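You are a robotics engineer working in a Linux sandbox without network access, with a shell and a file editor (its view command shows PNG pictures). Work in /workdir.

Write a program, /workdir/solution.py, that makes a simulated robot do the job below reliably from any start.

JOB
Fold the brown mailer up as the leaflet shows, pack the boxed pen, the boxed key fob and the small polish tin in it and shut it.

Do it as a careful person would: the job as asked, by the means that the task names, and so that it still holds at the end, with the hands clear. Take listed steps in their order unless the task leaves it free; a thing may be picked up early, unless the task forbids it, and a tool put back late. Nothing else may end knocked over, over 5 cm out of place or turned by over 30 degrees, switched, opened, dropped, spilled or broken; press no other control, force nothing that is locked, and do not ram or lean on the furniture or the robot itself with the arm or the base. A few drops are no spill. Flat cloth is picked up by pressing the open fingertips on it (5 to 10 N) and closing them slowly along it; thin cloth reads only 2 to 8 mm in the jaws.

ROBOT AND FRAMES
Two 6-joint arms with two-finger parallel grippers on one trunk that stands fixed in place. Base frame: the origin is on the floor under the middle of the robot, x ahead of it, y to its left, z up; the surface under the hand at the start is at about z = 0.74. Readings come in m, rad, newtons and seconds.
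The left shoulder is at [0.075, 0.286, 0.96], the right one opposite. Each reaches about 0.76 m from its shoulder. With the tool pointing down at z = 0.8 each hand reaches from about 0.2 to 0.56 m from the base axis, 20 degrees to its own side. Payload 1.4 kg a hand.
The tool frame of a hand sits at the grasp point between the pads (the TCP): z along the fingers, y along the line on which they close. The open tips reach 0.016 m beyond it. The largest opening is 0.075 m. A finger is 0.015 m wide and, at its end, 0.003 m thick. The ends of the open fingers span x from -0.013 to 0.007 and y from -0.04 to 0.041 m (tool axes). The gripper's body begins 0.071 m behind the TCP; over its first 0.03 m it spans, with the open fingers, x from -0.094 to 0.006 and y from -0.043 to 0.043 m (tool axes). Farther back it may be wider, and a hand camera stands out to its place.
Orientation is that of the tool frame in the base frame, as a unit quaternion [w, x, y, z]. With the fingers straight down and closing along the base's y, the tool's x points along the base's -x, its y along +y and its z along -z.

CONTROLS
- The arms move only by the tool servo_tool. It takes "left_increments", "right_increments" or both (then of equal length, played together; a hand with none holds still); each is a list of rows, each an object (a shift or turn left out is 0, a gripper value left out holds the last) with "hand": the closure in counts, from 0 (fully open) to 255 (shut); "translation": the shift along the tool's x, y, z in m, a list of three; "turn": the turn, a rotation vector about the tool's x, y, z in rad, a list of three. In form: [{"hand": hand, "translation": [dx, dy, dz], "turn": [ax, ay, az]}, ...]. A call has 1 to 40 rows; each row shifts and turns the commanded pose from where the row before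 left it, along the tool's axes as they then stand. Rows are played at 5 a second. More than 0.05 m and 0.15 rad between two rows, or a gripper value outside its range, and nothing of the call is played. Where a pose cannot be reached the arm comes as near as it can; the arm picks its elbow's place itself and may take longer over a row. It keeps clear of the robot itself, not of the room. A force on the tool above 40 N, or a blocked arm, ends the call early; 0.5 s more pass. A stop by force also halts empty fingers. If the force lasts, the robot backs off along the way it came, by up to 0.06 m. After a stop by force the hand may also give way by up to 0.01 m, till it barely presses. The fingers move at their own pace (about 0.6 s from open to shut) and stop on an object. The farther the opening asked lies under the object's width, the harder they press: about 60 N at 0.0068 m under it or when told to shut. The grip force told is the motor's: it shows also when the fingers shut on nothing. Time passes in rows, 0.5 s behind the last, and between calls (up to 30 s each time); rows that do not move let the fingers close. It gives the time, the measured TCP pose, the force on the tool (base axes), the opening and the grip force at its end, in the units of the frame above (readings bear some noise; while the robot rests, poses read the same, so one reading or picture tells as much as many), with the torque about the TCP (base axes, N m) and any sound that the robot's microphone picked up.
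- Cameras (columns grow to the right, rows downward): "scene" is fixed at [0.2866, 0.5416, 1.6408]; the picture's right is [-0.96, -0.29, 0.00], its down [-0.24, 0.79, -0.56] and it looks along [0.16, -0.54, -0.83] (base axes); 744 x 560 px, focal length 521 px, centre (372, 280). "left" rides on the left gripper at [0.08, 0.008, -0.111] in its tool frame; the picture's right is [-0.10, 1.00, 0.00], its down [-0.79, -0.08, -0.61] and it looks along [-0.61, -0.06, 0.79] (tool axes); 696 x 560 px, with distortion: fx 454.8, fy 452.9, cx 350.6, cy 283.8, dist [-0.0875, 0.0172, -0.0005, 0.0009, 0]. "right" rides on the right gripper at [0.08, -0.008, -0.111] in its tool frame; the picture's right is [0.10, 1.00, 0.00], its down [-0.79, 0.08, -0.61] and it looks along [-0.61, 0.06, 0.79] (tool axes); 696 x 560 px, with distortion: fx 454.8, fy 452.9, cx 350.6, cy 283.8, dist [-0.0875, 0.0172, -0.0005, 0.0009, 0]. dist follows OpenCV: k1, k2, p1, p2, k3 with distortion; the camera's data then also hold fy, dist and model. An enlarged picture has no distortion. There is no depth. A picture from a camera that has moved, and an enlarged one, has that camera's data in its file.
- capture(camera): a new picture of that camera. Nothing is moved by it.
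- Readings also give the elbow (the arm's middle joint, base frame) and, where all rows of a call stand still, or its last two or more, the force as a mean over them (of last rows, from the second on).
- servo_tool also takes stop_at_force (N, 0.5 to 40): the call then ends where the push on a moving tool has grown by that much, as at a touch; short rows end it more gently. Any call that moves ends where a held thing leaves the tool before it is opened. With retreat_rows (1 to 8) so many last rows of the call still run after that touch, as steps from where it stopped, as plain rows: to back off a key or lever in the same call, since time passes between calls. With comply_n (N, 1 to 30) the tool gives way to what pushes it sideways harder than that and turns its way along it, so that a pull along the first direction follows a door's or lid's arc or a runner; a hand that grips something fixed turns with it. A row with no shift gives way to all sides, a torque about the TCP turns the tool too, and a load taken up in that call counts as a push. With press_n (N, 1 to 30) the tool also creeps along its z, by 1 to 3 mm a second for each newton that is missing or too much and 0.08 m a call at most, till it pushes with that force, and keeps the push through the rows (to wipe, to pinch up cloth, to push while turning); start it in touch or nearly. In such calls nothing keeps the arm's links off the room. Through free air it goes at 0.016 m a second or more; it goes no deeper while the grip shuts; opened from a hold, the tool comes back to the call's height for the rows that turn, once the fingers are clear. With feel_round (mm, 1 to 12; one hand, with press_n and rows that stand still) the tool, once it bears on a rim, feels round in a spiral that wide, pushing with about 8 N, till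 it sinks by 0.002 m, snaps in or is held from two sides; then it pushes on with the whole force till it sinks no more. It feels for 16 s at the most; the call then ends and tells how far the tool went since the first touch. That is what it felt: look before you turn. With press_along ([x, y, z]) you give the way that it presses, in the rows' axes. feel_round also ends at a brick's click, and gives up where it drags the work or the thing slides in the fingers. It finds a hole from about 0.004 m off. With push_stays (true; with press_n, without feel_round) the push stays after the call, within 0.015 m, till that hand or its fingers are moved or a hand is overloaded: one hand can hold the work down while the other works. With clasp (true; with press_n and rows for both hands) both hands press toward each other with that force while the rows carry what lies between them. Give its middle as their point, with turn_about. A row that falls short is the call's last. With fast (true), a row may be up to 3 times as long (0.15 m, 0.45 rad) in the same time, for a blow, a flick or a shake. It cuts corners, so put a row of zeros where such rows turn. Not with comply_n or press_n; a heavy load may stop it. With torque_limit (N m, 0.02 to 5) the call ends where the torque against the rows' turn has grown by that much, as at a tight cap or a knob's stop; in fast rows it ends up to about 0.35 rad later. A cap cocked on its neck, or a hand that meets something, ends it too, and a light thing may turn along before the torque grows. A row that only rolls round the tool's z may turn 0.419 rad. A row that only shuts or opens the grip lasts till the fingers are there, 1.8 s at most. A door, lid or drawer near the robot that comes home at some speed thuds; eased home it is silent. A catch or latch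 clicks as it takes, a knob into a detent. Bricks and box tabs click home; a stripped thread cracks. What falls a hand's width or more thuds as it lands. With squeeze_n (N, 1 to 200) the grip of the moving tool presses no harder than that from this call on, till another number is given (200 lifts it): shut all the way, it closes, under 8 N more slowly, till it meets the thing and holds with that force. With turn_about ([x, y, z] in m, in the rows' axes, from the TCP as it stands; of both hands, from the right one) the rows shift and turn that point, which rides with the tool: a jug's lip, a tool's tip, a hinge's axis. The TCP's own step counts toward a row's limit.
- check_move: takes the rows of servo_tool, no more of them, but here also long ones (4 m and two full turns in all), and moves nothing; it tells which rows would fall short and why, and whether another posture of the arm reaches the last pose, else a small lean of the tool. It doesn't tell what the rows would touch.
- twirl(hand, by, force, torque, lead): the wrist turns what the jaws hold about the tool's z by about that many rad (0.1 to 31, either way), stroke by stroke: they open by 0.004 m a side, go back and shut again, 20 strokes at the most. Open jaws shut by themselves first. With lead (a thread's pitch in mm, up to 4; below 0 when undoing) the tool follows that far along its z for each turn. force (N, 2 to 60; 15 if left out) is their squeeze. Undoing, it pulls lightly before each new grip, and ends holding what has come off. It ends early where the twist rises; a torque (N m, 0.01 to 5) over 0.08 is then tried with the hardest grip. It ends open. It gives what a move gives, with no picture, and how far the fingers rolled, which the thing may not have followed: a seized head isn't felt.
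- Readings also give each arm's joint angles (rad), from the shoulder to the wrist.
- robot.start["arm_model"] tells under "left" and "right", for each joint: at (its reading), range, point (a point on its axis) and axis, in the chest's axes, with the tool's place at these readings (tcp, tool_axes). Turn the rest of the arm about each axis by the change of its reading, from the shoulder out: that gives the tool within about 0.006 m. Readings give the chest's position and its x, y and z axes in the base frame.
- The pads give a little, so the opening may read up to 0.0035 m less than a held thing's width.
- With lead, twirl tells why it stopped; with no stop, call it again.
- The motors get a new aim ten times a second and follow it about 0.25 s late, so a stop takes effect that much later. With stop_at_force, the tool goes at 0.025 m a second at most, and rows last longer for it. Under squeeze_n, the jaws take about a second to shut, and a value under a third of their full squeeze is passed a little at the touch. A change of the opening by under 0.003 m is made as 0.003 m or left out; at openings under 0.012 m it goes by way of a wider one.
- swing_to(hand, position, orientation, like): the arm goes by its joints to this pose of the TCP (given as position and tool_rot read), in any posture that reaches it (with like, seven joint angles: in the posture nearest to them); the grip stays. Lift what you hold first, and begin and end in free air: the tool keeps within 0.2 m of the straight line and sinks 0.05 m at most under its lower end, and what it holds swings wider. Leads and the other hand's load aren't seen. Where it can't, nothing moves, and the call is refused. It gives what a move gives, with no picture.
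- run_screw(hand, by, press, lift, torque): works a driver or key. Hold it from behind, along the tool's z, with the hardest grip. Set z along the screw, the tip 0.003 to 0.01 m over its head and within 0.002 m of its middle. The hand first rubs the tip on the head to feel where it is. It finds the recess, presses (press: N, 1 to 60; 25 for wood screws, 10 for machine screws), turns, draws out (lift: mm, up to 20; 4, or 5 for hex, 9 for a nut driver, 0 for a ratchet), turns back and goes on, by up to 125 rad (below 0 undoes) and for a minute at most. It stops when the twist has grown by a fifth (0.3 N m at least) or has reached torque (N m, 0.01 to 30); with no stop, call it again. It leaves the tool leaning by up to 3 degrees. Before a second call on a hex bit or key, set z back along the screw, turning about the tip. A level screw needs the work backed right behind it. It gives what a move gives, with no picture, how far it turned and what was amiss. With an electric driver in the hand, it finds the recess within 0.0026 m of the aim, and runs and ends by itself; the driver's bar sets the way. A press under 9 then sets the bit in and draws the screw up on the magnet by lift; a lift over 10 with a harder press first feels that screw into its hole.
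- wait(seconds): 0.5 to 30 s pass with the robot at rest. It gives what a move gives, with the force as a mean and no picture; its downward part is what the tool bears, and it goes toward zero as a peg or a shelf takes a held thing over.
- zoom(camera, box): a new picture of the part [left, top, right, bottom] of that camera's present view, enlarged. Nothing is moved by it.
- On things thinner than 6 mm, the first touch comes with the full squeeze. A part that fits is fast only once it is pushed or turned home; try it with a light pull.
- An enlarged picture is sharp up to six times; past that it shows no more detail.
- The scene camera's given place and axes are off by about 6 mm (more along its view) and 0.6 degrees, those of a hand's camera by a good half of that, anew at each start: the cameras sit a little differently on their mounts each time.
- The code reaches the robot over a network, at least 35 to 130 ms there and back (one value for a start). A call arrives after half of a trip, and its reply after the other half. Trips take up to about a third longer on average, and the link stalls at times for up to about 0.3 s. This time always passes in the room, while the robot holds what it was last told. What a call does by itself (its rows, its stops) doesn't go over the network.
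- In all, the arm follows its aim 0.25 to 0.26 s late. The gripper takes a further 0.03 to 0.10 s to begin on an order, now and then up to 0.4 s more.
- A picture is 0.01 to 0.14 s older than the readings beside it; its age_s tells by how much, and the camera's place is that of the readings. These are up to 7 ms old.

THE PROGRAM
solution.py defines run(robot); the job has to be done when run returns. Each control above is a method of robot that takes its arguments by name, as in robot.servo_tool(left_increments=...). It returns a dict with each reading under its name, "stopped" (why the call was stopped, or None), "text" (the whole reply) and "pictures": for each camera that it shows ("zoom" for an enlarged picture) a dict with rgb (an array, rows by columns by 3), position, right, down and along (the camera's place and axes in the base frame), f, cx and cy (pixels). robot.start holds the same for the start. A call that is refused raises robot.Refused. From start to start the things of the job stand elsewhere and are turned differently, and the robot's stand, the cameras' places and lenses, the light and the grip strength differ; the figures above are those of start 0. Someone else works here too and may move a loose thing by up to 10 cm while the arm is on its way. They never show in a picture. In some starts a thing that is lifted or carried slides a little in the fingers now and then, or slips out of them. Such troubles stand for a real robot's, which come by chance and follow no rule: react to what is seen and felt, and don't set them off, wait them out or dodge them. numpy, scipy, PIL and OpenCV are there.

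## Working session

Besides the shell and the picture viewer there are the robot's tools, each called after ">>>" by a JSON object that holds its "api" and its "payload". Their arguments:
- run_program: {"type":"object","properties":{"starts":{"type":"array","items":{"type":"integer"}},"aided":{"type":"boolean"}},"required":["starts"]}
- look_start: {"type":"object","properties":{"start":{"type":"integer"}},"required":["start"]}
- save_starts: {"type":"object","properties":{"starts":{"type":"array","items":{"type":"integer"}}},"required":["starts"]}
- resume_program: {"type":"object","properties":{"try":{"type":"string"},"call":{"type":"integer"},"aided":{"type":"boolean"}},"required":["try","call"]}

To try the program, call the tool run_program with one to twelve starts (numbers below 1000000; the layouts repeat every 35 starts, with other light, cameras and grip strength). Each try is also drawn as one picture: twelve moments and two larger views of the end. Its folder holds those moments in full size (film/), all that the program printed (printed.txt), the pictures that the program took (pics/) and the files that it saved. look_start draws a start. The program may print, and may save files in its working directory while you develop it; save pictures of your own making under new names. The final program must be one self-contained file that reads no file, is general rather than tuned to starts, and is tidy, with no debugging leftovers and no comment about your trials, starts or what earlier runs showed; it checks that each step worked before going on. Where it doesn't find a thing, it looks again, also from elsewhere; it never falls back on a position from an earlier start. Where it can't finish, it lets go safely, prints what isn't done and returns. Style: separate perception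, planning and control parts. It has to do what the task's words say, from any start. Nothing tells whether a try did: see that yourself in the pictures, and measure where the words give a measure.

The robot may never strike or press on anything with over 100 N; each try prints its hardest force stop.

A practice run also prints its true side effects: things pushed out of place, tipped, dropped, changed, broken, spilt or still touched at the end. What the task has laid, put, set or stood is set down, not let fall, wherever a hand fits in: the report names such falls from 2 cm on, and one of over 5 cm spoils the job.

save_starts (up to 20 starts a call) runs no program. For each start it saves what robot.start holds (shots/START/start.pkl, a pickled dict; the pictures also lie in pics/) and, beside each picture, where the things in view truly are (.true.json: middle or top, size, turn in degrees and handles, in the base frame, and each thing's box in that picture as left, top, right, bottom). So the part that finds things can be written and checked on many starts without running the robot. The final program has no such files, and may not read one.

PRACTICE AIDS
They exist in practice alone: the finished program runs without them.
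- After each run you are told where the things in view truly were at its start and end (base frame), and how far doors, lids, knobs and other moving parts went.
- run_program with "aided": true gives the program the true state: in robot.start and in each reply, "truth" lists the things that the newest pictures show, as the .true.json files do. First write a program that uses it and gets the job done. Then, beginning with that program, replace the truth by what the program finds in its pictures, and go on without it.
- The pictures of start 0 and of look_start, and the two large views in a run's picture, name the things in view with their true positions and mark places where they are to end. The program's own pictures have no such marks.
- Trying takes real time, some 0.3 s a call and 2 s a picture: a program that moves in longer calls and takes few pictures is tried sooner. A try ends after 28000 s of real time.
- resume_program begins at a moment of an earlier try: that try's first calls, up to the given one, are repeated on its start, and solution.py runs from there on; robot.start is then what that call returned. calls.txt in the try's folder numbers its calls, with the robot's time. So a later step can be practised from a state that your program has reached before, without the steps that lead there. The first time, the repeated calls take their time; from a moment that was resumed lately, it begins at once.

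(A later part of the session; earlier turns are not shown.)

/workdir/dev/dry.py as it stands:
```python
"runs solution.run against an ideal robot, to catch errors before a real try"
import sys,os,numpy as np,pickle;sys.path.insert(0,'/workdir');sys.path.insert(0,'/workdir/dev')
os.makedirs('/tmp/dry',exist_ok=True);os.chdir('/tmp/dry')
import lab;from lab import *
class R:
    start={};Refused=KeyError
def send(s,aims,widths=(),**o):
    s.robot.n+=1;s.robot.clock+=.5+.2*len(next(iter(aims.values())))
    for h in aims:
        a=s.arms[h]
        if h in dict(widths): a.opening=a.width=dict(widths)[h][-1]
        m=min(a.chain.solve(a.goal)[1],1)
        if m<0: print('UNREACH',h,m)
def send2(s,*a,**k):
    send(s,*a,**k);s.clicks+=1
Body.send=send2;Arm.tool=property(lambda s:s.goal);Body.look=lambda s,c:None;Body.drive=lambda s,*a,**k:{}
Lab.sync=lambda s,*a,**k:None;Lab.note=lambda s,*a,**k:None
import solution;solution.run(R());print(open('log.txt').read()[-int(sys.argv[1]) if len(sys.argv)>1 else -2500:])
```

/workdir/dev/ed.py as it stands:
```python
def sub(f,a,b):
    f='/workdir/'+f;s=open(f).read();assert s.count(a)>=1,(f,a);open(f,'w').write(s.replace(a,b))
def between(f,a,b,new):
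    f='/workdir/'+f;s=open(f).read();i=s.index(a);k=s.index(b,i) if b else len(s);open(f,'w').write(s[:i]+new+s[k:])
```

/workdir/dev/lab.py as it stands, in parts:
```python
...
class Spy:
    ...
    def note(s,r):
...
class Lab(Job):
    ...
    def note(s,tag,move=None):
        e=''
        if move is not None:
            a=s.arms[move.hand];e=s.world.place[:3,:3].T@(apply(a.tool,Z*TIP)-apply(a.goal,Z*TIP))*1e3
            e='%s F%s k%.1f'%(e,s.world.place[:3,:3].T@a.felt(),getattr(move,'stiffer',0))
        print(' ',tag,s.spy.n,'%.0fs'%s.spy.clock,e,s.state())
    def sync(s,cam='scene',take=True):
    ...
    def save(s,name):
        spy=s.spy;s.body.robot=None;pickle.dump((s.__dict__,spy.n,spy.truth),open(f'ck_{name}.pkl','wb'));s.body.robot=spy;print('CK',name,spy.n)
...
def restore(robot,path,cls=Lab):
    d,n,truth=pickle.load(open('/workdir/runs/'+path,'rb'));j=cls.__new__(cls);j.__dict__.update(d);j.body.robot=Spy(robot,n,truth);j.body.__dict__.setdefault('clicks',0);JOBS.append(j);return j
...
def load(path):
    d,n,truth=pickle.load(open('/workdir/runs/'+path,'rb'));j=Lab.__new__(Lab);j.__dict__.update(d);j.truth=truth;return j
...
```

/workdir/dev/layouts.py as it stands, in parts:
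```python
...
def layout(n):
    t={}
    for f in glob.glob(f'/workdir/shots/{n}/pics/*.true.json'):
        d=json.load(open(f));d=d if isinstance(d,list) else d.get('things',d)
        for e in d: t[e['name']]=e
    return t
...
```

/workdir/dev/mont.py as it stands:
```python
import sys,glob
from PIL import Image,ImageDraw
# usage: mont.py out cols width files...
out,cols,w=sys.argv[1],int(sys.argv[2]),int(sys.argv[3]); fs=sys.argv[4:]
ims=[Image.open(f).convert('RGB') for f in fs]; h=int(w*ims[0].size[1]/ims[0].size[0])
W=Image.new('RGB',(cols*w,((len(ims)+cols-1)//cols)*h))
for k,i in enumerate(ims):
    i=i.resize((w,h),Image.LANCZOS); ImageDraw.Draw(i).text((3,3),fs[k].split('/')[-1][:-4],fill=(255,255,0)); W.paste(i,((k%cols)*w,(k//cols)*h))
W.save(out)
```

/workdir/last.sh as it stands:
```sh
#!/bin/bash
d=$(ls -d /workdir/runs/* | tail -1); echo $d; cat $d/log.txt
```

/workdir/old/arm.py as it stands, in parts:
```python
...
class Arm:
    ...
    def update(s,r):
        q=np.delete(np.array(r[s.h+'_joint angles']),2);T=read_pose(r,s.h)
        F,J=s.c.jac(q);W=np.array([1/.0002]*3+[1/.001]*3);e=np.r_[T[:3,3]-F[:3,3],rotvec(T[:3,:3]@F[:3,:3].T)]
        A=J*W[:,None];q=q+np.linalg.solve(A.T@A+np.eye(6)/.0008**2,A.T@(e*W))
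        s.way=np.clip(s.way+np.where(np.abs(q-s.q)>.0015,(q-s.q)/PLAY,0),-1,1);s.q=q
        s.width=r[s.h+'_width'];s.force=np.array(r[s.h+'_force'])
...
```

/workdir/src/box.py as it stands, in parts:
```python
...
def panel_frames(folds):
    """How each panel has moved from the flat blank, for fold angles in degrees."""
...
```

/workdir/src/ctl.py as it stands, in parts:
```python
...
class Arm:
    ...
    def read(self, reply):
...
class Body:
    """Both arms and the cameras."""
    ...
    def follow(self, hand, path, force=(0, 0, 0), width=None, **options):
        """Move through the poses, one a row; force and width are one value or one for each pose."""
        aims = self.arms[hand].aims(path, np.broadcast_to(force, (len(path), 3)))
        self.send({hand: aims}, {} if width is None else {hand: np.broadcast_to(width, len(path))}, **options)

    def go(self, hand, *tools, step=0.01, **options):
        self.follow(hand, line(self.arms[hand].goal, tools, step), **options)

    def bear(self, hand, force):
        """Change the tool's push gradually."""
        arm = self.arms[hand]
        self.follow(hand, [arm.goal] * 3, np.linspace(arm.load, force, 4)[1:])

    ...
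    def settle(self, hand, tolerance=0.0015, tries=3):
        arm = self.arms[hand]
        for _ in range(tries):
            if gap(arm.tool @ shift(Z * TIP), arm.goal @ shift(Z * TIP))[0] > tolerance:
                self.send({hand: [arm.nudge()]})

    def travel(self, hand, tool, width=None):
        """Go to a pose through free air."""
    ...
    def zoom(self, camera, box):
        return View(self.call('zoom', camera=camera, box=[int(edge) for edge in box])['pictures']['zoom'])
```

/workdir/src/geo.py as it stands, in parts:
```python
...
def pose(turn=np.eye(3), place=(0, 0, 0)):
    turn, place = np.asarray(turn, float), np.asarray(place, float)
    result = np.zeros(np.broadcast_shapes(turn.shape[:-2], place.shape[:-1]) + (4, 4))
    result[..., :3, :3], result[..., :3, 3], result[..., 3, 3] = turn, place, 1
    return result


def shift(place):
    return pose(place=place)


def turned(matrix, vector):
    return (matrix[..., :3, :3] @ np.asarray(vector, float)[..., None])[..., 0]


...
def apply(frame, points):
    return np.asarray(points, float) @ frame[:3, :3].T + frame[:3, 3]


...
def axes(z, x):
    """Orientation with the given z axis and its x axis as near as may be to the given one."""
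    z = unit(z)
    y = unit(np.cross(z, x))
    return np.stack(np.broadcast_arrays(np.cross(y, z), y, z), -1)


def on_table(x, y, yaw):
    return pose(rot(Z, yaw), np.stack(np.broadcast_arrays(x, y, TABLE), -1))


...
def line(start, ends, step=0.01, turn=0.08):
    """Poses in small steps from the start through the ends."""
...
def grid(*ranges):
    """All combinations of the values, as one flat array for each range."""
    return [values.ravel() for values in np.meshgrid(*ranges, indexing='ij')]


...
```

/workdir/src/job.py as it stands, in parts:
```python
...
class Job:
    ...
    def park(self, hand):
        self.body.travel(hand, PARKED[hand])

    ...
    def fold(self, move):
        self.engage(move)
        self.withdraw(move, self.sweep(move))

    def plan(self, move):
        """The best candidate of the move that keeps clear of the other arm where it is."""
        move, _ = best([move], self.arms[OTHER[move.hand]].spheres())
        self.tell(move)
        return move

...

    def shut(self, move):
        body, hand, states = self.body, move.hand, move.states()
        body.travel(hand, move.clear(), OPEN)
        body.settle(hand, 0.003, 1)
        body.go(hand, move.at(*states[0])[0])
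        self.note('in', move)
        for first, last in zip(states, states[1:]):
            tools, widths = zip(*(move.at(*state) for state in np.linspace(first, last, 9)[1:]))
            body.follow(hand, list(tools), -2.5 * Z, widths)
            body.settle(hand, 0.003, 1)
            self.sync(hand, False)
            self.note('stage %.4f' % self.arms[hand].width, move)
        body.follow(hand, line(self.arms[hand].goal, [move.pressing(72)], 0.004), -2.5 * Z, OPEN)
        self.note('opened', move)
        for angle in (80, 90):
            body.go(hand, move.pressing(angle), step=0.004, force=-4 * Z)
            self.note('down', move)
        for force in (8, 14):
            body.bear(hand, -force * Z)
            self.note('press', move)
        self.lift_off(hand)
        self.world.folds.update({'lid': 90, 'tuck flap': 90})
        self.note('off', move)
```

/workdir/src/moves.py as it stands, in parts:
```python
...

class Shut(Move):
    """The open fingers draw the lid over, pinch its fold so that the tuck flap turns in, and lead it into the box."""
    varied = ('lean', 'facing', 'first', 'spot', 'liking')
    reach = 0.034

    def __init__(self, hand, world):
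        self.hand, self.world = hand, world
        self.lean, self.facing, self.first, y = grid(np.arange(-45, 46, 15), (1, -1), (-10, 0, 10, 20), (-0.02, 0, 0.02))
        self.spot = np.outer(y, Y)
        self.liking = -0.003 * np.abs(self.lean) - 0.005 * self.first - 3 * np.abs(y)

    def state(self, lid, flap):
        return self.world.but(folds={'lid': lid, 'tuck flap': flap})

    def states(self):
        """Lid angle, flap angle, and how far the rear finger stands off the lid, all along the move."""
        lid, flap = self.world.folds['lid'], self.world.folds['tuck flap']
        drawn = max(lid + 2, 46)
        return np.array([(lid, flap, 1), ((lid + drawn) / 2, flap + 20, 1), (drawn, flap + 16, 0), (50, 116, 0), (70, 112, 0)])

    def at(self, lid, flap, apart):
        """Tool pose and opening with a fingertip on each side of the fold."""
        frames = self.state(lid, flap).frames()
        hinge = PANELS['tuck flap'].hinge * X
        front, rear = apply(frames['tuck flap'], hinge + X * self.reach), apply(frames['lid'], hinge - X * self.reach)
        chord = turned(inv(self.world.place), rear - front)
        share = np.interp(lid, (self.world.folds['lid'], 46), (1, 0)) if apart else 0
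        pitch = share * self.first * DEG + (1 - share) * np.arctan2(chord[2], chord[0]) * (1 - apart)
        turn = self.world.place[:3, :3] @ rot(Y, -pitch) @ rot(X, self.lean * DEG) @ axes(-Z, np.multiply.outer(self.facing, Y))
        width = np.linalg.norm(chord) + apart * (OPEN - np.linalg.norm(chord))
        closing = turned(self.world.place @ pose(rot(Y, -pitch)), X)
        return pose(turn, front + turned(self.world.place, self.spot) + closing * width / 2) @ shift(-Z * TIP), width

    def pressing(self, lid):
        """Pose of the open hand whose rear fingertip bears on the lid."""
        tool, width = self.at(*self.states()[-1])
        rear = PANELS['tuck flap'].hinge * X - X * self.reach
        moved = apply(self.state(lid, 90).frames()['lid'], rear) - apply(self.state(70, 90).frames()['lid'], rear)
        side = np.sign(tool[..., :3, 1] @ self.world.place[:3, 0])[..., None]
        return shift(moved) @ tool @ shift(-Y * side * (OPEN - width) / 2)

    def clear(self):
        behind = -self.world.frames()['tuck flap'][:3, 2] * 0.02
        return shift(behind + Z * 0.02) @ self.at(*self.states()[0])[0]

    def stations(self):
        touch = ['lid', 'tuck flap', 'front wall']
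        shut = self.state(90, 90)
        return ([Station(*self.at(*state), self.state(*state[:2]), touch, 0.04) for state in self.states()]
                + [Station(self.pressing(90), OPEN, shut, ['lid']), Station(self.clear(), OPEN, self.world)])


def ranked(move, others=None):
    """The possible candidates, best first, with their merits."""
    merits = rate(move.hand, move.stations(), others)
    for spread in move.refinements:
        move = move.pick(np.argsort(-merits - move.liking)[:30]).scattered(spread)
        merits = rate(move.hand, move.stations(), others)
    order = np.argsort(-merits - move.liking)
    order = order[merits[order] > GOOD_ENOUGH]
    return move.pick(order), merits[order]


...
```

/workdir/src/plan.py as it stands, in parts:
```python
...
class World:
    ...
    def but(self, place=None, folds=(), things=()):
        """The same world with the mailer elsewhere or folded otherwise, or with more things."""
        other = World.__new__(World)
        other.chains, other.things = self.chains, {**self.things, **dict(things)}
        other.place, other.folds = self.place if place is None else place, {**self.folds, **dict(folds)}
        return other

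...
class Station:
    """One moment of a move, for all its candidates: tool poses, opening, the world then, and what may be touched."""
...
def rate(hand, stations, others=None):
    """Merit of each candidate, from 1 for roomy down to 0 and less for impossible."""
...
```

View /tmp/m.png

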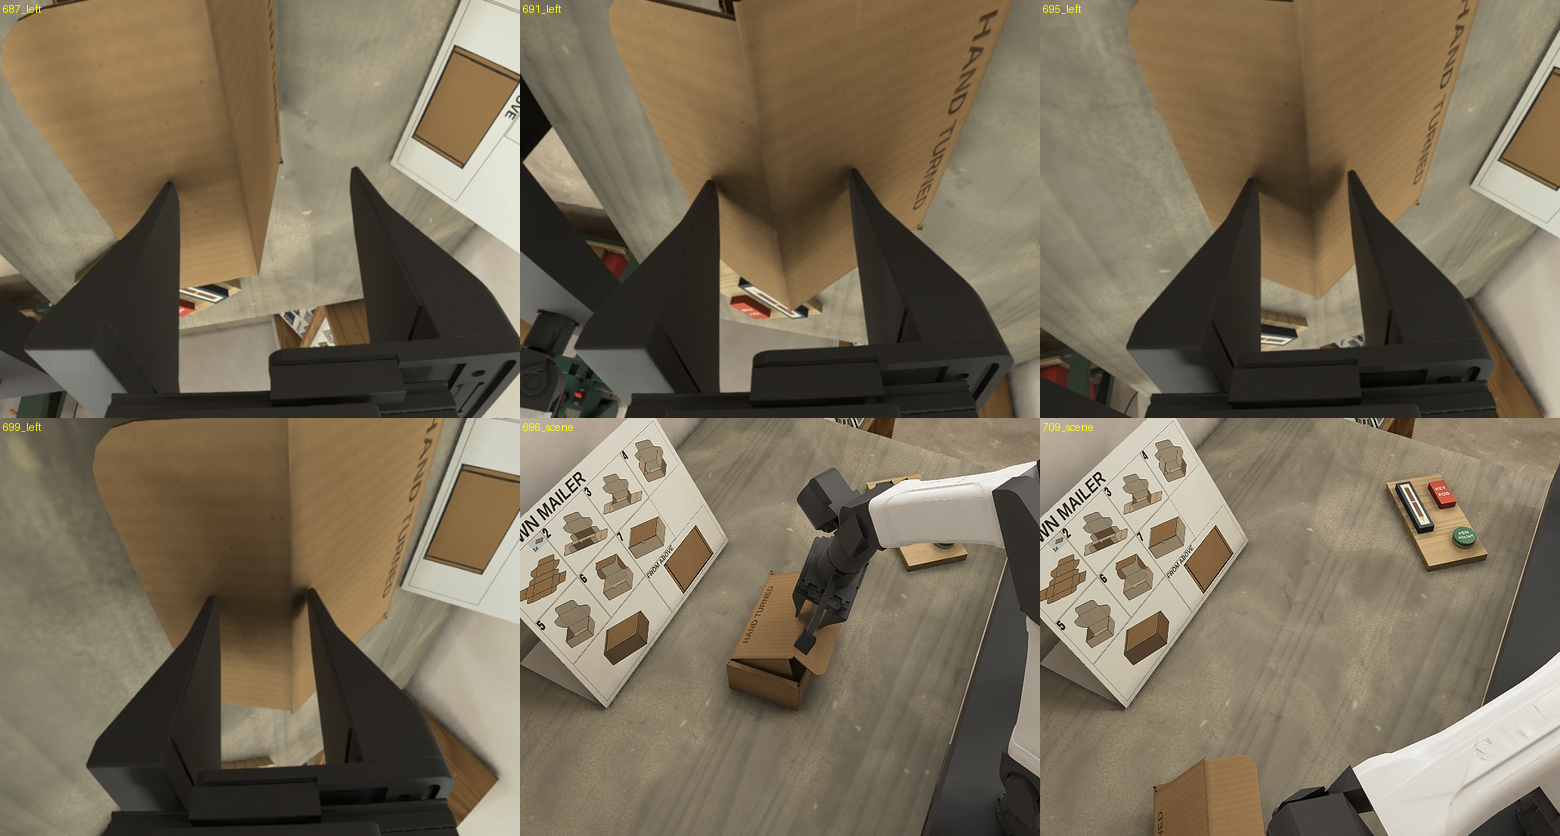

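```bash
cd /workdir && python3 - <<'EOF'
import re
s=open('src/moves.py').read()
a=s.index('class Shut(Move):');b=s.index('def ranked(')
s=s[:a]+'''class Shut(Move):
    """One fingertip bends the tuck flap in, the other joins it behind the lid, and the two lead it into the box."""
    varied = ('lean', 'facing', 'upright', 'spot', 'liking')
    reach, tucked = 0.05, 64

    def __init__(self, hand, world):
        self.hand, self.world = hand, world
        self.lean, self.facing, self.upright, y = grid(np.arange(-45, 46, 15), (1, -1), (-10, 0, 10, 20), (-0.02, 0, 0.02))
        self.spot = np.outer(y, Y)
        self.liking = -0.003 * np.abs(self.lean) - 0.01 * self.upright - 3 * np.abs(y)

    def state(self, lid, flap):
        return self.world.but(folds={'lid': lid, 'tuck flap': flap})

    def states(self):
        """Lid angle, flap angle, and how far the rear finger stands off the lid, all along the move."""
        lid, flap = self.world.folds['lid'], self.world.folds['tuck flap']
        return np.array([(lid, flap, 1), (max(lid + 3, 4), max(flap + 10, 78), 1), (max(lid + 6, 14), 100, 0),
                         (max(lid + 9, 24), 113, 0), (44, 113, 0), (self.tucked, 110, 0)])

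    def at(self, lid, flap, apart):
        """Tool pose and opening with a fingertip on each side of the fold."""
        frames = panel_frames(self.state(lid, flap).folds)
        front = apply(frames['tuck flap'], PANELS['tuck flap'].hinge * X + X * self.reach)
        pitch = np.maximum(self.upright, lid + flap / 2 - 90)
        closing, normal = turned(rot(Y, -pitch * DEG), X), frames['lid'][:3, 2]
        chord = (apply(frames['lid'], X * 0.2) - front) @ normal / (closing @ normal)
        width = np.minimum(chord + apart * (OPEN - chord), OPEN)
        turn = rot(Y, -pitch * DEG) @ rot(X, self.lean * DEG) @ axes(-Z, np.multiply.outer(self.facing, Y))
        return self.world.place @ pose(turn, front + self.spot + closing * width[..., None] / 2) @ shift(-Z * TIP), width

    def pressing(self, lid):
        """Pose of the open hand whose rear fingertip bears on the lid."""
        tool, width = self.at(*self.states()[-1])
        rear = PANELS['tuck flap'].hinge * X - X * self.reach
        first, last = (apply(self.state(angle, 90).frames()['lid'], rear) for angle in (self.tucked, lid))
        side = np.sign(tool[..., :3, 1] @ self.world.place[:3, 0])
        return shift(last - first) @ tool @ shift(-Y * (side * (OPEN - width) / 2)[..., None])

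    def clear(self):
        behind = -self.world.frames()['tuck flap'][:3, 2] * 0.02
        return shift(behind + Z * 0.02) @ self.at(*self.states()[0])[0]

    def away(self):
        return shift(Z * 0.09) @ self.pressing(90) @ shift(-Z * 0.06)

    def stations(self):
        touch, shut = ['lid', 'tuck flap', 'front wall'], self.state(90, 90)
        leading = [(*self.at(*state), self.state(*state[:2])) for state in self.states()]
        return ([Station(tools, np.mean(width), world, touch, 0.06) for tools, width, world in leading]
                + [Station(self.pressing(90), OPEN, shut, touch, 0.06), Station(self.clear(), OPEN, self.world),
                   Station(self.away(), OPEN, shut)])


'''+s[b:]
open('src/moves.py','w').write(s)
s=open('src/job.py').read()
a=s.index('    def shut(self, move):')
s=s[:a]+'''    def shut(self, move):
        body, hand, states = self.body, move.hand, move.states()
        body.travel(hand, move.clear(), OPEN)
        body.settle(hand, 0.003, 1)
        body.go(hand, move.at(*states[0])[0])
        self.note('in', move)
        for first, last in zip(states, states[1:]):
            tools, widths = zip(*(move.at(*state) for state in np.linspace(first, last, 7)[1:]))
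            body.follow(hand, list(tools), -2 * Z, widths)
            body.settle(hand, 0.003, 1)
            self.sync(hand, False)
            self.note('stage %.4f' % self.arms[hand].width, move)
        body.follow(hand, np.array(line(self.arms[hand].goal, [move.pressing(move.tucked + 2)], 0.004)), -2 * Z, OPEN)
        self.note('opened', move)
        for angle in (78, 90):
            body.go(hand, move.pressing(angle), step=0.004, force=-4 * Z)
            self.note('down', move)
        for force in (8, 14):
            body.bear(hand, -force * Z)
            self.note('press', move)
        body.bear(hand, np.zeros(3))
        body.go(hand, move.pressing(90) @ shift(-Z * 0.06), move.away())
        self.note('off', move)
'''
s=s.replace("""        body.follow(hand, np.array(line(self.arms[hand].goal, [move.pressing(move.tucked + 2)], 0.004)), -2 * Z, OPEN)
""","""        path = line(self.arms[hand].goal, [move.pressing(move.tucked + 2)], 0.003)
        body.follow(hand, path, -2 * Z, np.linspace(widths[-1], OPEN, len(path) + 1)[1:])
""")
open('src/job.py','w').write(s)
EOF
cat > solution.py <<'EOF'
import sys; sys.path.insert(0,'/workdir/dev')
from lab import *
@quiet
def run(robot):
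    j=restore(robot,'079_start17/ck_flaps.pkl');w=j.world;b=j.body;j.holder=None
    w.folds.update({'front wall':89,'back wall':89,'lid':-11})
    m=j.plan(Shut('left',w.but()));j.shut(m);j.save('shut');j.sync('left');j.note('look')
    j.park('left');j.sync();j.note('end')
    b.zoom('scene',[240,150,560,420])
EOF
python3 dev/dry.py
```

```text
EXC AttributeError("'R' object has no attribute 'zoom'")
Shut left {'lean': np.int64(-30), 'facing': np.int64(1), 'upright': np.int64(20), 'spot': array([0., 0., 0.]), 'liking': np.float64(-0.29000000000000004)} None
CK shut 629
CK fail 631
  File "/workdir/src/ctl.py", line 211, in zoom
    return View(self.call('zoom', camera=camera, box=[int(edge) for edge in box])['pictures']['zoom'])
                ~~~~~~~~~^^^^^^^^^^^^^^^^^^^^^^^^^^^^^^^^^^^^^^^^^^^^^^^^^^^^^^^^
  File "/workdir/src/ctl.py", line 111, in call
    return getattr(self.robot, name)(**arguments)
           ~~~~~~~~~~~~~~~~~~~~~~~~~^^^^^^^^^^^^^
  File "/workdir/dev/lab.py", line 23, in f
    s.n+=1;r=getattr(s.robot,name)(**kw);s.note(r);s.last=r
             ~~~~~~~^^^^^^^^^^^^^^
AttributeError: 'R' object has no attribute 'zoom'

real 0
```

```bash
cd /workdir && cat > /tmp/t2.py <<'EOF'
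import sys;sys.path.insert(0,'/workdir/dev')
from lab import *
j=load('079_start17/ck_flaps.pkl');w=j.world
w.folds.update({'front wall':89,'back wall':89,'lid':-11})
for pl in [(.456,.147,7),(.42,.147,7),(.39,.15,0),(.40,.15,-25),(.42,.05,20)]:
    ww=w.but(on_table(pl[0],pl[1],pl[2]*DEG));print(pl)
    for h in HANDS:
        s=Shut(h,ww);st=s.stations()
        for up in (-10,0,10,20):
            k=s.upright==up
            M=np.array([rate(h,[Station(x.tools[k],x.width,x.world,*x.contact)]) for x in st]);i=M.min(0).argmax()
            if M.min(0).max()>-1: print(h,up,s.lean[k][i],s.facing[k][i],M[:,i]*10)
EOF
python3 /tmp/t2.py
```

```text
(0.456, 0.147, 7)
left -10 -45 -1 [-2.8 -1.4 -1.6 -8.3 -8.3 -8.2 -6.5 -7.3  9.9]
left 0 -30 -1 [ 8.   9.3  5.4  2.5  2.4  2.4  6.3 -3.2  9.7]
left 10 -45 1 [ 9.5  9.8  9.7  8.5  7.4  7.6  9.3  7.7 10. ]
left 20 -30 1 [ 9.8  9.9 10.   9.7  9.5  9.6  9.8  9.1 10. ]
right -10 45 1 [-10.   -9.5  -4.7  -5.   -4.2  -4.5  -1.7 -10.    1.1]
right 0 45 1 [-10.   -5.8  -4.2  -4.6  -4.2  -4.5  -1.7 -10.    1.1]
right 10 45 1 [ -9.7  -2.   -3.2  -3.6  -4.2  -4.5  -1.7 -10.    1.1]
right 20 45 1 [-6.5 -0.3 -1.5 -1.9 -2.7 -4.5 -1.7 -9.7  1.1]
(0.42, 0.147, 7)
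left -10 -45 -1 [ 5.2  6.7  2.5 -1.3 -1.3 -4.5  1.4  1.6  9.9]
left 0 -45 1 [9.4 9.9 9.4 8.7 7.4 7.6 9.  7.4 9.9]
left 10 -30 1 [9.7 9.9 9.9 9.5 9.5 9.6 9.4 8.7 9.9]
left 20 -30 1 [ 9.9  9.9 10.   9.7  9.5  9.6  9.4  9.7  9.9]
right -10 45 1 [ -9.9  -5.4  -6.4  -6.6  -5.9  -4.5  -3.6 -10.   -1.1]
right 0 45 1 [-9.4 -4.8 -5.9 -6.2 -5.9 -4.5 -3.6 -9.9 -1.1]
right 10 45 1 [-1.8 -3.8 -5.  -5.3 -5.9 -4.5 -3.6 -9.4 -1.1]
right 20 45 1 [-0.2 -2.1 -3.3 -3.8 -4.6 -4.5 -3.6 -2.2 -1.1]
(0.39, 0.15, 0)
left -10 -45 -1 [ 5.2  6.7  2.5 -1.3 -1.3 -4.5  1.4 -2.6  9.9]
left 0 -45 1 [9.3 9.9 9.4 8.7 7.4 7.6 8.1 5.8 9.9]
left 10 -30 1 [ 9.8 10.   9.9  9.3  9.4  9.4  8.9  9.2  9.9]
left 20 -15 1 [ 9.9 10.  10.   9.9  9.7  9.8  9.5  9.7 10. ]
right -10 45 1 [-8.8 -9.3 -9.6 -9.6 -9.3 -8.  -8.4 -9.5 -7.9]
right 0 45 1 [-8.4 -9.1 -9.4 -9.4 -9.3 -8.  -8.4 -8.1 -7.9]
right 10 30 1 [-7.2 -8.3 -8.8 -9.  -9.2 -8.7 -8.9 -8.7 -8.9]
right 20 45 -1 [ 8.3  9.7  9.9  9.1  7.8  7.1  9.2  2.3 10. ]
(0.4, 0.15, -25)
left -10 45 1 [ -9.9  -5.8  -6.6  -8.6  -8.6  -8.4  -8.7 -10.    9.9]
left 0 30 1 [-3.9  4.5  2.7 -4.9 -8.3 -8.2  0.1 -9.9 10. ]
left 10 15 1 [ 8.6  9.7  9.4  7.5  6.3  6.4  9.   2.  10. ]
left 20 0 1 [9.8 9.9 9.9 9.9 9.7 9.9 9.7 9.3 9.9]
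right -10 45 -1 [ 8.1  9.6  8.5  7.1  7.1  7.1  9.2  2.7 10. ]
right 0 45 -1 [ 8.9  9.7  9.4  7.8  7.1  7.1  9.2  6.4 10. ]
right 10 45 -1 [ 9.4  9.8  9.7  8.5  7.1  7.1  9.2  8.2 10. ]
right 20 45 -1 [ 9.3  9.7  9.9  9.1  8.7  7.6  9.3  8.1 10. ]
(0.42, 0.05, 20)
left -10 -45 1 [9.6 9.9 9.  7.4 7.4 7.6 9.3 8.4 9.9]
left 0 -45 1 [9.6 9.9 9.4 8.7 7.4 7.6 9.3 9.4 9.9]
left 10 -30 1 [ 9.7  9.9  9.9  9.5  9.5  9.6  9.9  9.1 10. ]
left 20 -30 1 [ 9.9  9.9 10.   9.7  9.5  9.6  9.9  9.7 10. ]
right -10 45 1 [-10.   -9.1  -6.6  -8.6  -8.6  -8.4  -8.7 -10.    9.7]
right 0 45 1 [ -9.9  -5.2  -5.8  -8.7  -8.6  -8.4  -8.7 -10.    9.7]
right 10 45 1 [-9.1 -5.8 -6.1 -6.7 -8.6 -8.4 -8.7 -9.9  9.7]
right 20 45 1 [-4.2 -6.8 -5.7 -6.4 -8.7 -8.4 -8.7 -8.9  9.7]
```

```bash
cd /workdir && sed -i 's/- 0.01 \* self.upright/- 0.04 * np.abs(self.upright)/; s/(1, -1), (-10, 0, 10, 20), (-0.02, 0, 0.02))/(1, -1), (0, 5, 10, 15), (-0.02, 0, 0.02))/' src/moves.py && python3 - <<'EOF'
import sys;sys.path.insert(0,'/workdir/dev')
from ed import sub
sub('/workdir/dev/dry.py',"Body.look=lambda s,c:None;","Body.look=lambda s,c:None;Body.zoom=lambda s,c,b:None;Body.call=lambda s,*a,**k:{};")
EOF
python3 dev/dry.py
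```

```text
EXC AttributeError("'R' object has no attribute 'zoom'")
Shut left {'lean': np.int64(-45), 'facing': np.int64(1), 'upright': np.int64(10), 'spot': array([0., 0., 0.]), 'liking': np.float64(-0.535)} None
CK shut 629
CK fail 631
  File "/workdir/src/ctl.py", line 211, in zoom
    return View(self.call('zoom', camera=camera, box=[int(edge) for edge in box])['pictures']['zoom'])
                ~~~~~~~~~^^^^^^^^^^^^^^^^^^^^^^^^^^^^^^^^^^^^^^^^^^^^^^^^^^^^^^^^
  File "/workdir/src/ctl.py", line 111, in call
    return getattr(self.robot, name)(**arguments)
           ~~~~~~~~~~~~~~~~~~~~~~~~~^^^^^^^^^^^^^
  File "/workdir/dev/lab.py", line 23, in f
    s.n+=1;r=getattr(s.robot,name)(**kw);s.note(r);s.last=r
             ~~~~~~~^^^^^^^^^^^^^^
AttributeError: 'R' object has no attribute 'zoom'

real 0
Traceback (most recent call last):
  File "<stdin>", line 3, in <module>
  File "/workdir/dev/ed.py", line 2, in sub
    f='/workdir/'+f;s=open(f).read();assert s.count(a)>=1,(f,a);open(f,'w').write(s.replace(a,b))
                      ~~~~^^^
FileNotFoundError: [Errno 2] No such file or directory: '/workdir//workdir/dev/dry.py'
```

>>> {"api": "resume_program", "payload": {"try": "runs/079_start17", "call": 615, "aided": true}}

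```text
start 17: the program ran to its end; ended at 1102 s after 35 calls; force stops 0; side effects: none; picture: runs/081_start17/film.png
truly, at the start (base frame, m): brown mailer middle [0.341, 0.09, 0.741], turned -69.0 degrees; boxed pen middle [0.413, -0.265, 0.766], turned -139.0 degrees; brown mailer inside top [0.345, 0.092, 0.743], turned -69.0 degrees; boxed key fob middle [0.37, -0.329, 0.766], turned -139.0 degrees; small polish tin middle [0.29, -0.226, 0.766], turned -139.0 degrees; brown mailer front wall middle [0.251, 0.055, 0.741], turned to 0.0 degrees (shut 90.0, open 0.0); order board middle [0.365, -0.267, 0.749], turned -139.0 degrees; brown mailer right front ear middle [0.299, -0.064, 0.741], turned to -0.0 degrees (shut 90.0, open 0.0); brown mailer right outer wall middle [0.392, -0.039, 0.741], turned to 0.0 degrees (shut 90.0, open 0.0); brown mailer left front ear middle [0.206, 0.174, 0.741], turned to -0.0 degrees (shut 90.0, open 0.0); brown mailer right inner wall middle [0.42, -0.111, 0.741], turned to 0.0 degrees (shut 90.0, open 0.0); brown mailer right wall top middle [0.406, -0.076, 0.741], turned to 0.0 degrees (shut 90.0, open 0.0); brown mailer back wall middle [0.432, 0.125, 0.741], turned to -0.0 degrees (shut 90.0, open 0.0); brown mailer left outer wall middle [0.291, 0.219, 0.741], turned to 0.0 degrees (shut 90.0, open 0.0); brown mailer right back ear middle [0.477, 0.006, 0.741], turned to 0.0 degrees (shut 90.0, open 0.0); brown mailer left wall top middle [0.276, 0.256, 0.741], turned to 0.0 degrees (shut 90.0, open 0.0)
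truly, at the end (base frame, m): boxed pen middle [0.413, -0.265, 0.766], turned -139.0 degrees; boxed key fob middle [0.37, -0.329, 0.766], turned -139.0 degrees; small polish tin middle [0.29, -0.226, 0.766], turned -139.0 degrees; order board middle [0.365, -0.267, 0.749], turned -139.0 degrees; brown mailer left wall top middle [0.443, 0.251, 0.813], turned to 81.5 degrees (shut 90.0, open 0.0); brown mailer left front ear middle [0.409, 0.247, 0.776], turned to 89.6 degrees (shut 90.0, open 0.0); brown mailer left outer wall middle [0.443, 0.255, 0.777], turned to 89.7 degrees (shut 90.0, open 0.0); brown mailer left inner wall middle [0.444, 0.248, 0.779], turned to 97.8 degrees (shut 90.0, open 0.0); brown mailer left lid wing middle [0.446, 0.241, 0.784], turned to 96.1 degrees (shut 90.0, open 0.0)
truly, parts that move: brown mailer front wall turns from 90 (shut) to 0 (open) degrees: 0 at the start, 0 to 89.5 on the way, 89.3 at the end; brown mailer right front ear turns from 90 (shut) to 0 (open) degrees: -0 at the start, -0 to 89.5 on the way, 89.5 at the end; brown mailer right outer wall turns from 90 (shut) to 0 (open) degrees: 0 at the start, 0 to 89.6 on the way, 89.6 at the end; brown mailer left front ear turns from 90 (shut) to 0 (open) degrees: -0 at the start, -0 to 89.6 on the way, 89.6 at the end; brown mailer right inner wall turns from 90 (shut) to 0 (open) degrees: 0 at the start, 0 to 90.9 on the way, 90.9 at the end; brown mailer right wall top turns from 90 (shut) to 0 (open) degrees: 0 at the start, 0 to 88.5 on the way, 88.5 at the end; brown mailer back wall turns from 90 (shut) to 0 (open) degrees: -0 at the start, -0 to 91.1 on the way, 90.8 at the end; brown mailer left outer wall turns from 90 (shut) to 0 (open) degrees: 0 at the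 start, 0 to 89.7 on the way, 89.7 at the end
```

```bash
cd /workdir && ./last.sh | sed -E 's/ (L|R)(FE|BE|OW|WT|IW)[=~][0-9]+//g' | cut -c1-170
```

```text
/workdir/runs/081_start17
Shut left {'lean': np.int64(-45), 'facing': np.int64(1), 'upright': np.int64(10), 'spot': array([0., 0., 0.]), 'liking': np.float64(-0.535)} None
  in 618 1067s [-2.2  5.5 -0.5] F[ 1.3 -1.5 -3.6] k0.0 (0.456 0.147 0.741 y7 t0) FW~90 BW=90 L=-10 TF=57 LLWg=96 RLWg=98
  stage 0.0749 622 1070s [-4.   1.7 -3.5] F[ 0.1 -2.3 -3. ] k0.0 (0.456 0.147 0.741 y7 t0) FW=90 BW=91 L=11 TF=74 LLWg=96 RLWg~98
  stage 0.0510 626 1072s [-5.2  2.7  1.9] F[ 3.5 -4.  -9. ] k0.0 (0.455 0.147 0.741 y7 t0) FW=90 BW=91 L=13 TF=99 LLWg=96 RLWg=98
  stage 0.0484 630 1076s [-0.9  2.7  3.9] F[ 1.9 -4.1 -8.4] k0.0 (0.455 0.147 0.741 y7 t0) FW=90 BW=91 L=21 TF=115 LLWg=96 RLWg=98
  stage 0.0562 634 1079s [2.3 0.1 6.6] F[ 1.7 -3.5 -7.6] k0.0 (0.460 0.146 0.741 y7 t0) FW=90 BW=91 L=40 TF=115 LLWg=96 RLWg~98
  stage 0.0577 638 1083s [-2.2  2.6 -1.1] F[ 3.4 -3.9 -7.9] k0.0 (0.462 0.148 0.741 y7 t0) FW=90 BW=91 L=66 TF=107 LLWg=96 RLWg~98
  opened 639 1084s [6.1 2.1 5.4] F[ 0.5 -1.6 -4.7] k0.0 (0.461 0.149 0.742 y7 t0) FW=89 BW=91 L=60 TF=105 LLWg=96 RLWg~98
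  down 640 1086s [ 0.4  5.1 -0.3] F[ 2.8 -3.8 -8.5] k0.0 (0.458 0.151 0.741 y7 t0) FW=89 BW=91 L=79 TF=99 LLWg=96 RLWg~98
  down 641 1087s [ 0.2  6.3 -0.6] F[ 3.5 -4.6 -9.6] k0.0 (0.456 0.152 0.741 y7 t0) FW=89 BW=91 L=91 TF=88 LLWg=96 RLWg~98
  press 642 1088s [ 1.   5.6 -0.2] F[  1.   -2.4 -11.2] k0.0 (0.456 0.152 0.741 y7 t0) FW=89 BW=91 L=91 TF=88 LLWg=96 RLWg~98
  press 643 1089s [ 0.6  6.1 -1.4] F[  0.2  -1.8 -16.7] k0.0 (0.456 0.152 0.741 y7 t0) FW=89 BW=91 L=91 TF=88 LLWg=96 RLWg~98
  off 645 1094s [1.9 4.5 1.9] F[ 2.4 -3.3 -4.4] k0.0 (0.456 0.152 0.741 y7 t0) FW=89 BW=91 L=91 TF=88 LLWg=96 RLWg~98
CK shut 645
  look 647 1094s  (0.456 0.152 0.741 y7 t0) FW=89 BW=91 L=91 TF=88 LLWg=96 RLWg~98
  end 649 1102s  (0.456 0.152 0.741 y7 t0) FW~89 BW~91 L~91 TF~88 LLWg=96 RLWg~98
real 49
```

View /workdir/runs/081_start17/film.png

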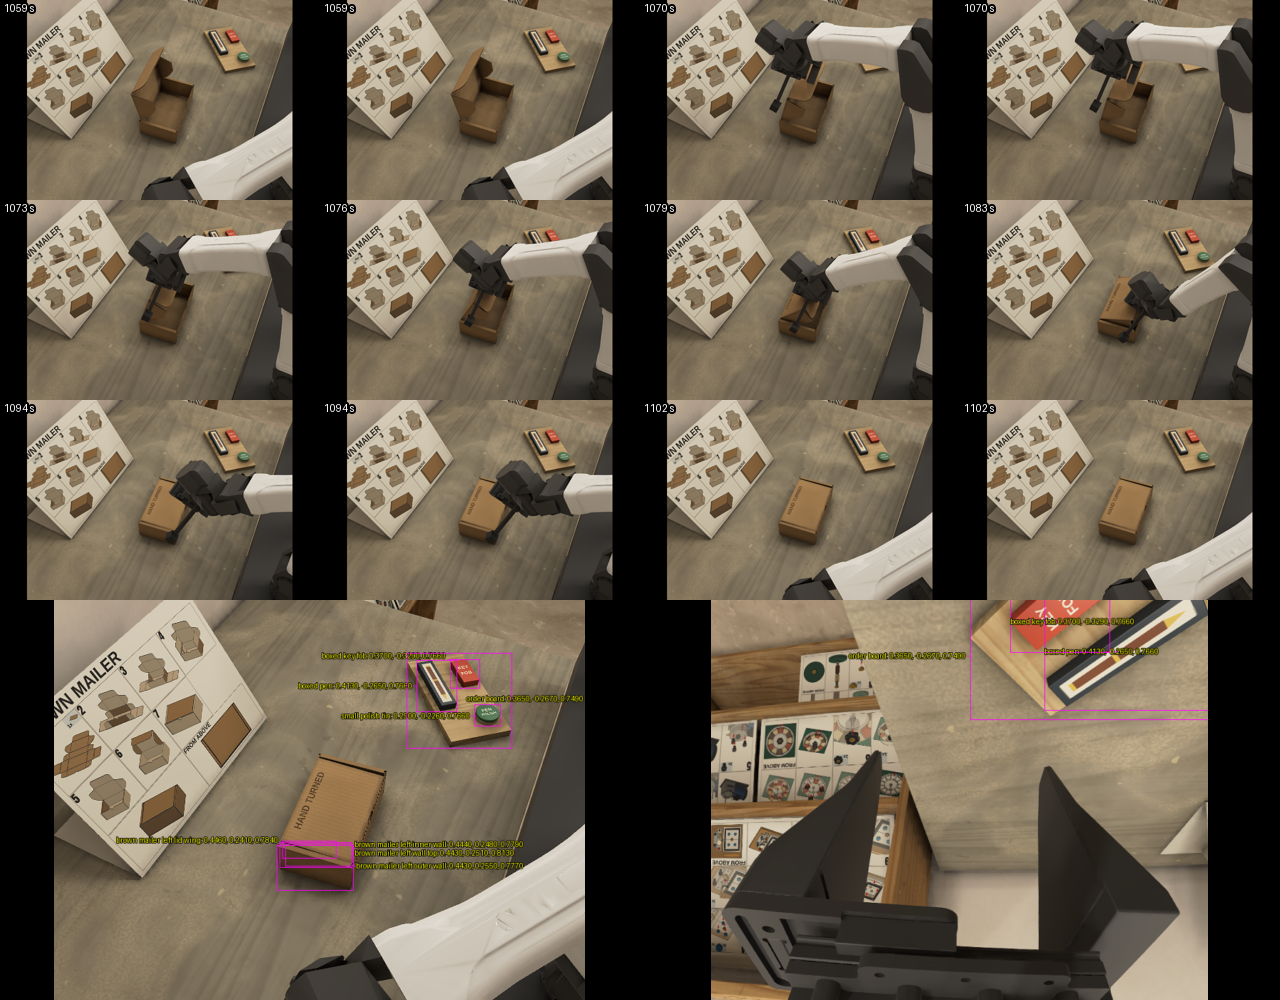

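```bash
cd /workdir && python3 - <<'EOF'
import sys;sys.path.insert(0,'dev')
from ed import sub
sub('dev/dry.py',"Body.look=lambda s,c:None;","Body.look=lambda s,c:None;Body.zoom=lambda s,c,b:None;Body.call=lambda s,*a,**k:{};")
EOF
cat dev/layouts.py; python3 dev/layouts.py | cut -c1-200; cat dev/feas.py
```

```text
import sys,json,glob;sys.path.insert(0,'/workdir/dev')
from lab import *
def layout(n):
    t={}
    for f in glob.glob(f'/workdir/shots/{n}/pics/*.true.json'):
        d=json.load(open(f));d=d if isinstance(d,list) else d.get('things',d)
        for e in d: t[e['name']]=e
    return t
if __name__=='__main__':
  for n in range(23):
    t=layout(n);m=t['brown mailer'];b=t.get('order board')
    w=World();w.place=on_table(*m['centre'][:2],(m['yaw']+90)*DEG)
    s='%2d m %.2f %.2f %3d far %.2f'%(n,*m['centre'][:2],m['yaw']+90,outline_of(w)[:,0].max())
    if b:
        C=apply(on_table(*b['centre'][:2],b['yaw']*DEG),[(x,y,0) for x in(-.065,.065) for y in(-.125,.125)]);k=C[:,1].argmax()
        s+='  board %.2f %.2f %4d  x %.2f..%.2f  leftmost %.2f %.2f'%(*b['centre'][:2],b['yaw'],C[:,0].min(),C[:,0].max(),*C[k,:2])
    print(s)
 0 m 0.34 0.15 -17 far 0.66
 1 m 0.49 0.28   3 far 0.80
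 2 m 0.33 0.16  19 far 0.65
 3 m 0.41 0.23  31 far 0.71
 4 m 0.36 0.26  12 far 0.68
 5 m 0.37 0.10  12 far 0.69
 6 m 0.38 0.27 -33 far 0.68
 7 m 0.44 0.24 -24 far 0.76
 8 m 0.41 0.24 -20 far 0.73
 9 m 0.39 0.12  27 far 0.70
10 m 0.47 0.27 -14 far 0.79  board 0.54 -0.09  -76  x 0.40..0.68  leftmost 0.65 0.00
11 m 0.36 0.24  -8 far 0.69  board 0.42 -0.15   64  x 0.28..0.56  leftmost 0.34 -0.04
12 m 0.37 0.26 -31 far 0.68
13 m 0.41 0.25  10 far 0.73
14 m 0.38 0.24  16 far 0.71
15 m 0.41 0.17 -20 far 0.73
16 m 0.39 0.24  23 far 0.71
17 m 0.34 0.09  21 far 0.66  board 0.36 -0.27 -139  x 0.23..0.50  leftmost 0.33 -0.13
18 m 0.43 0.18 -21 far 0.75
19 m 0.42 0.20 -25 far 0.73
20 m 0.33 0.14 -35 far 0.63  board 0.39 -0.22  -84  x 0.26..0.52  leftmost 0.51 -0.14
21 m 0.45 0.24   0 far 0.76  board 0.49 -0.22   28  x 0.37..0.61  leftmost 0.49 -0.08
22 m 0.36 0.38 -19 far 0.68  board 0.50 -0.11  130  x 0.36..0.63  leftmost 0.55 0.02
import sys;sys.path.insert(0,'/workdir/dev')
from lab import *
from multiprocessing import Pool
W={'back wall':85,'front wall':85}
E={**W,**{f'{s} {e} ear':85 for s in HANDS for e in('back','front')}}
def side(s,a,b=0): return {f'{s} outer wall':a,f'{s} wall top':b,f'{s} inner wall':b}
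STEPS={'Bs':({},lambda w:wall_moves(w,'back wall',154)),'Bh':({'back wall':4},lambda w:wall_moves(w,'back wall',154)),'Bd':({'back wall':35},lambda w:wall_moves(w,'back wall',154)),
'Fs':({'back wall':85},lambda w:wall_moves(w,'front wall',154)),'Fh':({'back wall':85,'front wall':15},lambda w:wall_moves(w,'front wall',154)),'Fd':({'back wall':85,'front wall':46},lambda w:wall_moves(w,'front wall',154)),
**{s[0].upper()+e[0]:(W,lambda w,n=f'{s} {e} ear':ear_moves(w,n,150)) for s in HANDS for e in('back','front')}}
for s,base in(('right',E),('left',{**E,**side('right',90,90)})):
    n=f'{s} outer wall';k=s[0].upper()
    STEPS[k+'s']=(base,lambda w,n=n:wall_moves(w,n,150));STEPS[k+'h']=({**base,n:8},lambda w,n=n:wall_moves(w,n,150))
    STEPS[k+'r']=({**base,**side(s,47,15)},lambda w,s=s:[(Roll(s,w,s),FLOOR_SPOTS)])
def cell(a):
    (x,y,yaw),keys,pair=a;out=[]
    for k in keys:
        w=World();w.place=on_table(x,y,yaw*DEG);w.folds.update(STEPS[k][0])
        if pair: out.append(max(best_pair(m,Press(OTHER[m.hand],m.worlds(),sp))[2] for m,sp in STEPS[k][1](w)))
        else: out.append(best([m for m,sp in STEPS[k][1](w)])[1])
    return out
if __name__=='__main__':
    keys=sys.argv[1].split(',') if sys.argv[1]!='all' else list(STEPS);xs,ys,yaws=map(eval,sys.argv[2:5]);pair=len(sys.argv)>5
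    cells=[(x,y,a) for y in ys for a in yaws for x in xs];print(' '*15+' '.join(keys))
    with Pool(2) as p:
        for c,o in zip(cells,p.imap(cell,[(c,keys,pair) for c in cells])): print('%.2f %.2f %3d  '%c,' '.join(' .' if v<0 else '%2d'%int(v*10) for v in o),flush=True)
```

```bash
cd /workdir && python3 - <<'EOF'
import sys;sys.path.insert(0,'dev')
from layouts import *
for n in range(23):
    t=layout(n);print(n,[(k.split()[-1],np.round(np.array(t[k]['centre'][:2])*100).astype(int).tolist(),int(t[k]['yaw'])) for k in t if 'mailer' not in k])
EOF
python3 dev/mont.py /tmp/m.png 4 400 $(for n in 0 1 2 3 5 6 7 9 10 12 15 18; do ls shots/$n/pics/*scene.png; done)
```

```text
0 [('pen', [42, -33], 64), ('fob', [43, -25], 64), ('tin', [55, -32], 64)]
1 [('pen', [56, -6], -61), ('fob', [62, -12], -61), ('tin', [50, -18], -61)]
2 [('pen', [46, -30], 163), ('fob', [39, -30], 163), ('tin', [44, -18], 163)]
3 [('pen', [54, -11], -136), ('fob', [50, -18], -136), ('tin', [41, -8], -136)]
4 [('pen', [57, -12], -172), ('fob', [50, -15], -172), ('tin', [49, -2], -172)]
5 [('pen', [54, -26], -114), ('fob', [53, -34], -114), ('tin', [41, -28], -114)]
6 [('pen', [42, -15], 40), ('fob', [46, -9], 40), ('tin', [54, -20], 40)]
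7 [('pen', [54, -4], -87), ('fob', [56, -11], -87), ('tin', [43, -11], -87)]
8 [('pen', [50, -19], 157), ('fob', [42, -18], 157), ('tin', [48, -6], 157)]
9 [('pen', [50, -33], 58), ('fob', [52, -25], 58), ('tin', [63, -33], 58)]
10 [('pen', [56, -5], -76), ('fob', [60, -12], -76), ('tin', [47, -14], -76), ('board', [54, -9], -76)]
11 [('pen', [38, -17], 64), ('fob', [39, -10], 64), ('tin', [51, -16], 64), ('board', [42, -15], 64)]
12 [('pen', [50, -6], -43), ('fob', [57, -10], -43), ('tin', [48, -19], -43)]
13 [('pen', [53, -14], -112), ('fob', [52, -22], -112)]
14 [('pen', [48, -21], -175), ('fob', [40, -24], -175), ('tin', [40, -11], -175)]
15 [('pen', [60, -35], 124), ('fob', [54, -30], 124), ('tin', [65, -23], 124)]
16 [('pen', [52, -16], 94), ('fob', [50, -8], 94), ('tin', [63, -8], 94)]
17 [('pen', [41, -26], -139), ('fob', [37, -33], -139), ('tin', [29, -23], -139), ('board', [36, -27], -139)]
18 [('pen', [52, -18], 98), ('fob', [48, -11], 98), ('tin', [62, -10], 98)]
19 [('pen', [64, -20], -169), ('fob', [57, -23], -169), ('tin', [55, -10], -169)]
20 [('pen', [42, -18], -84), ('fob', [44, -25], -84), ('tin', [32, -26], -84), ('board', [39, -22], -84)]
21 [('pen', [44, -21], 28), ('fob', [50, -16], 28), ('tin', [56, -27], 28), ('board', [49, -22], 28)]
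22 [('pen', [50, -16], 130), ('fob', [44, -12], 130), ('tin', [54, -4], 130), ('board', [50, -11], 130)]
```

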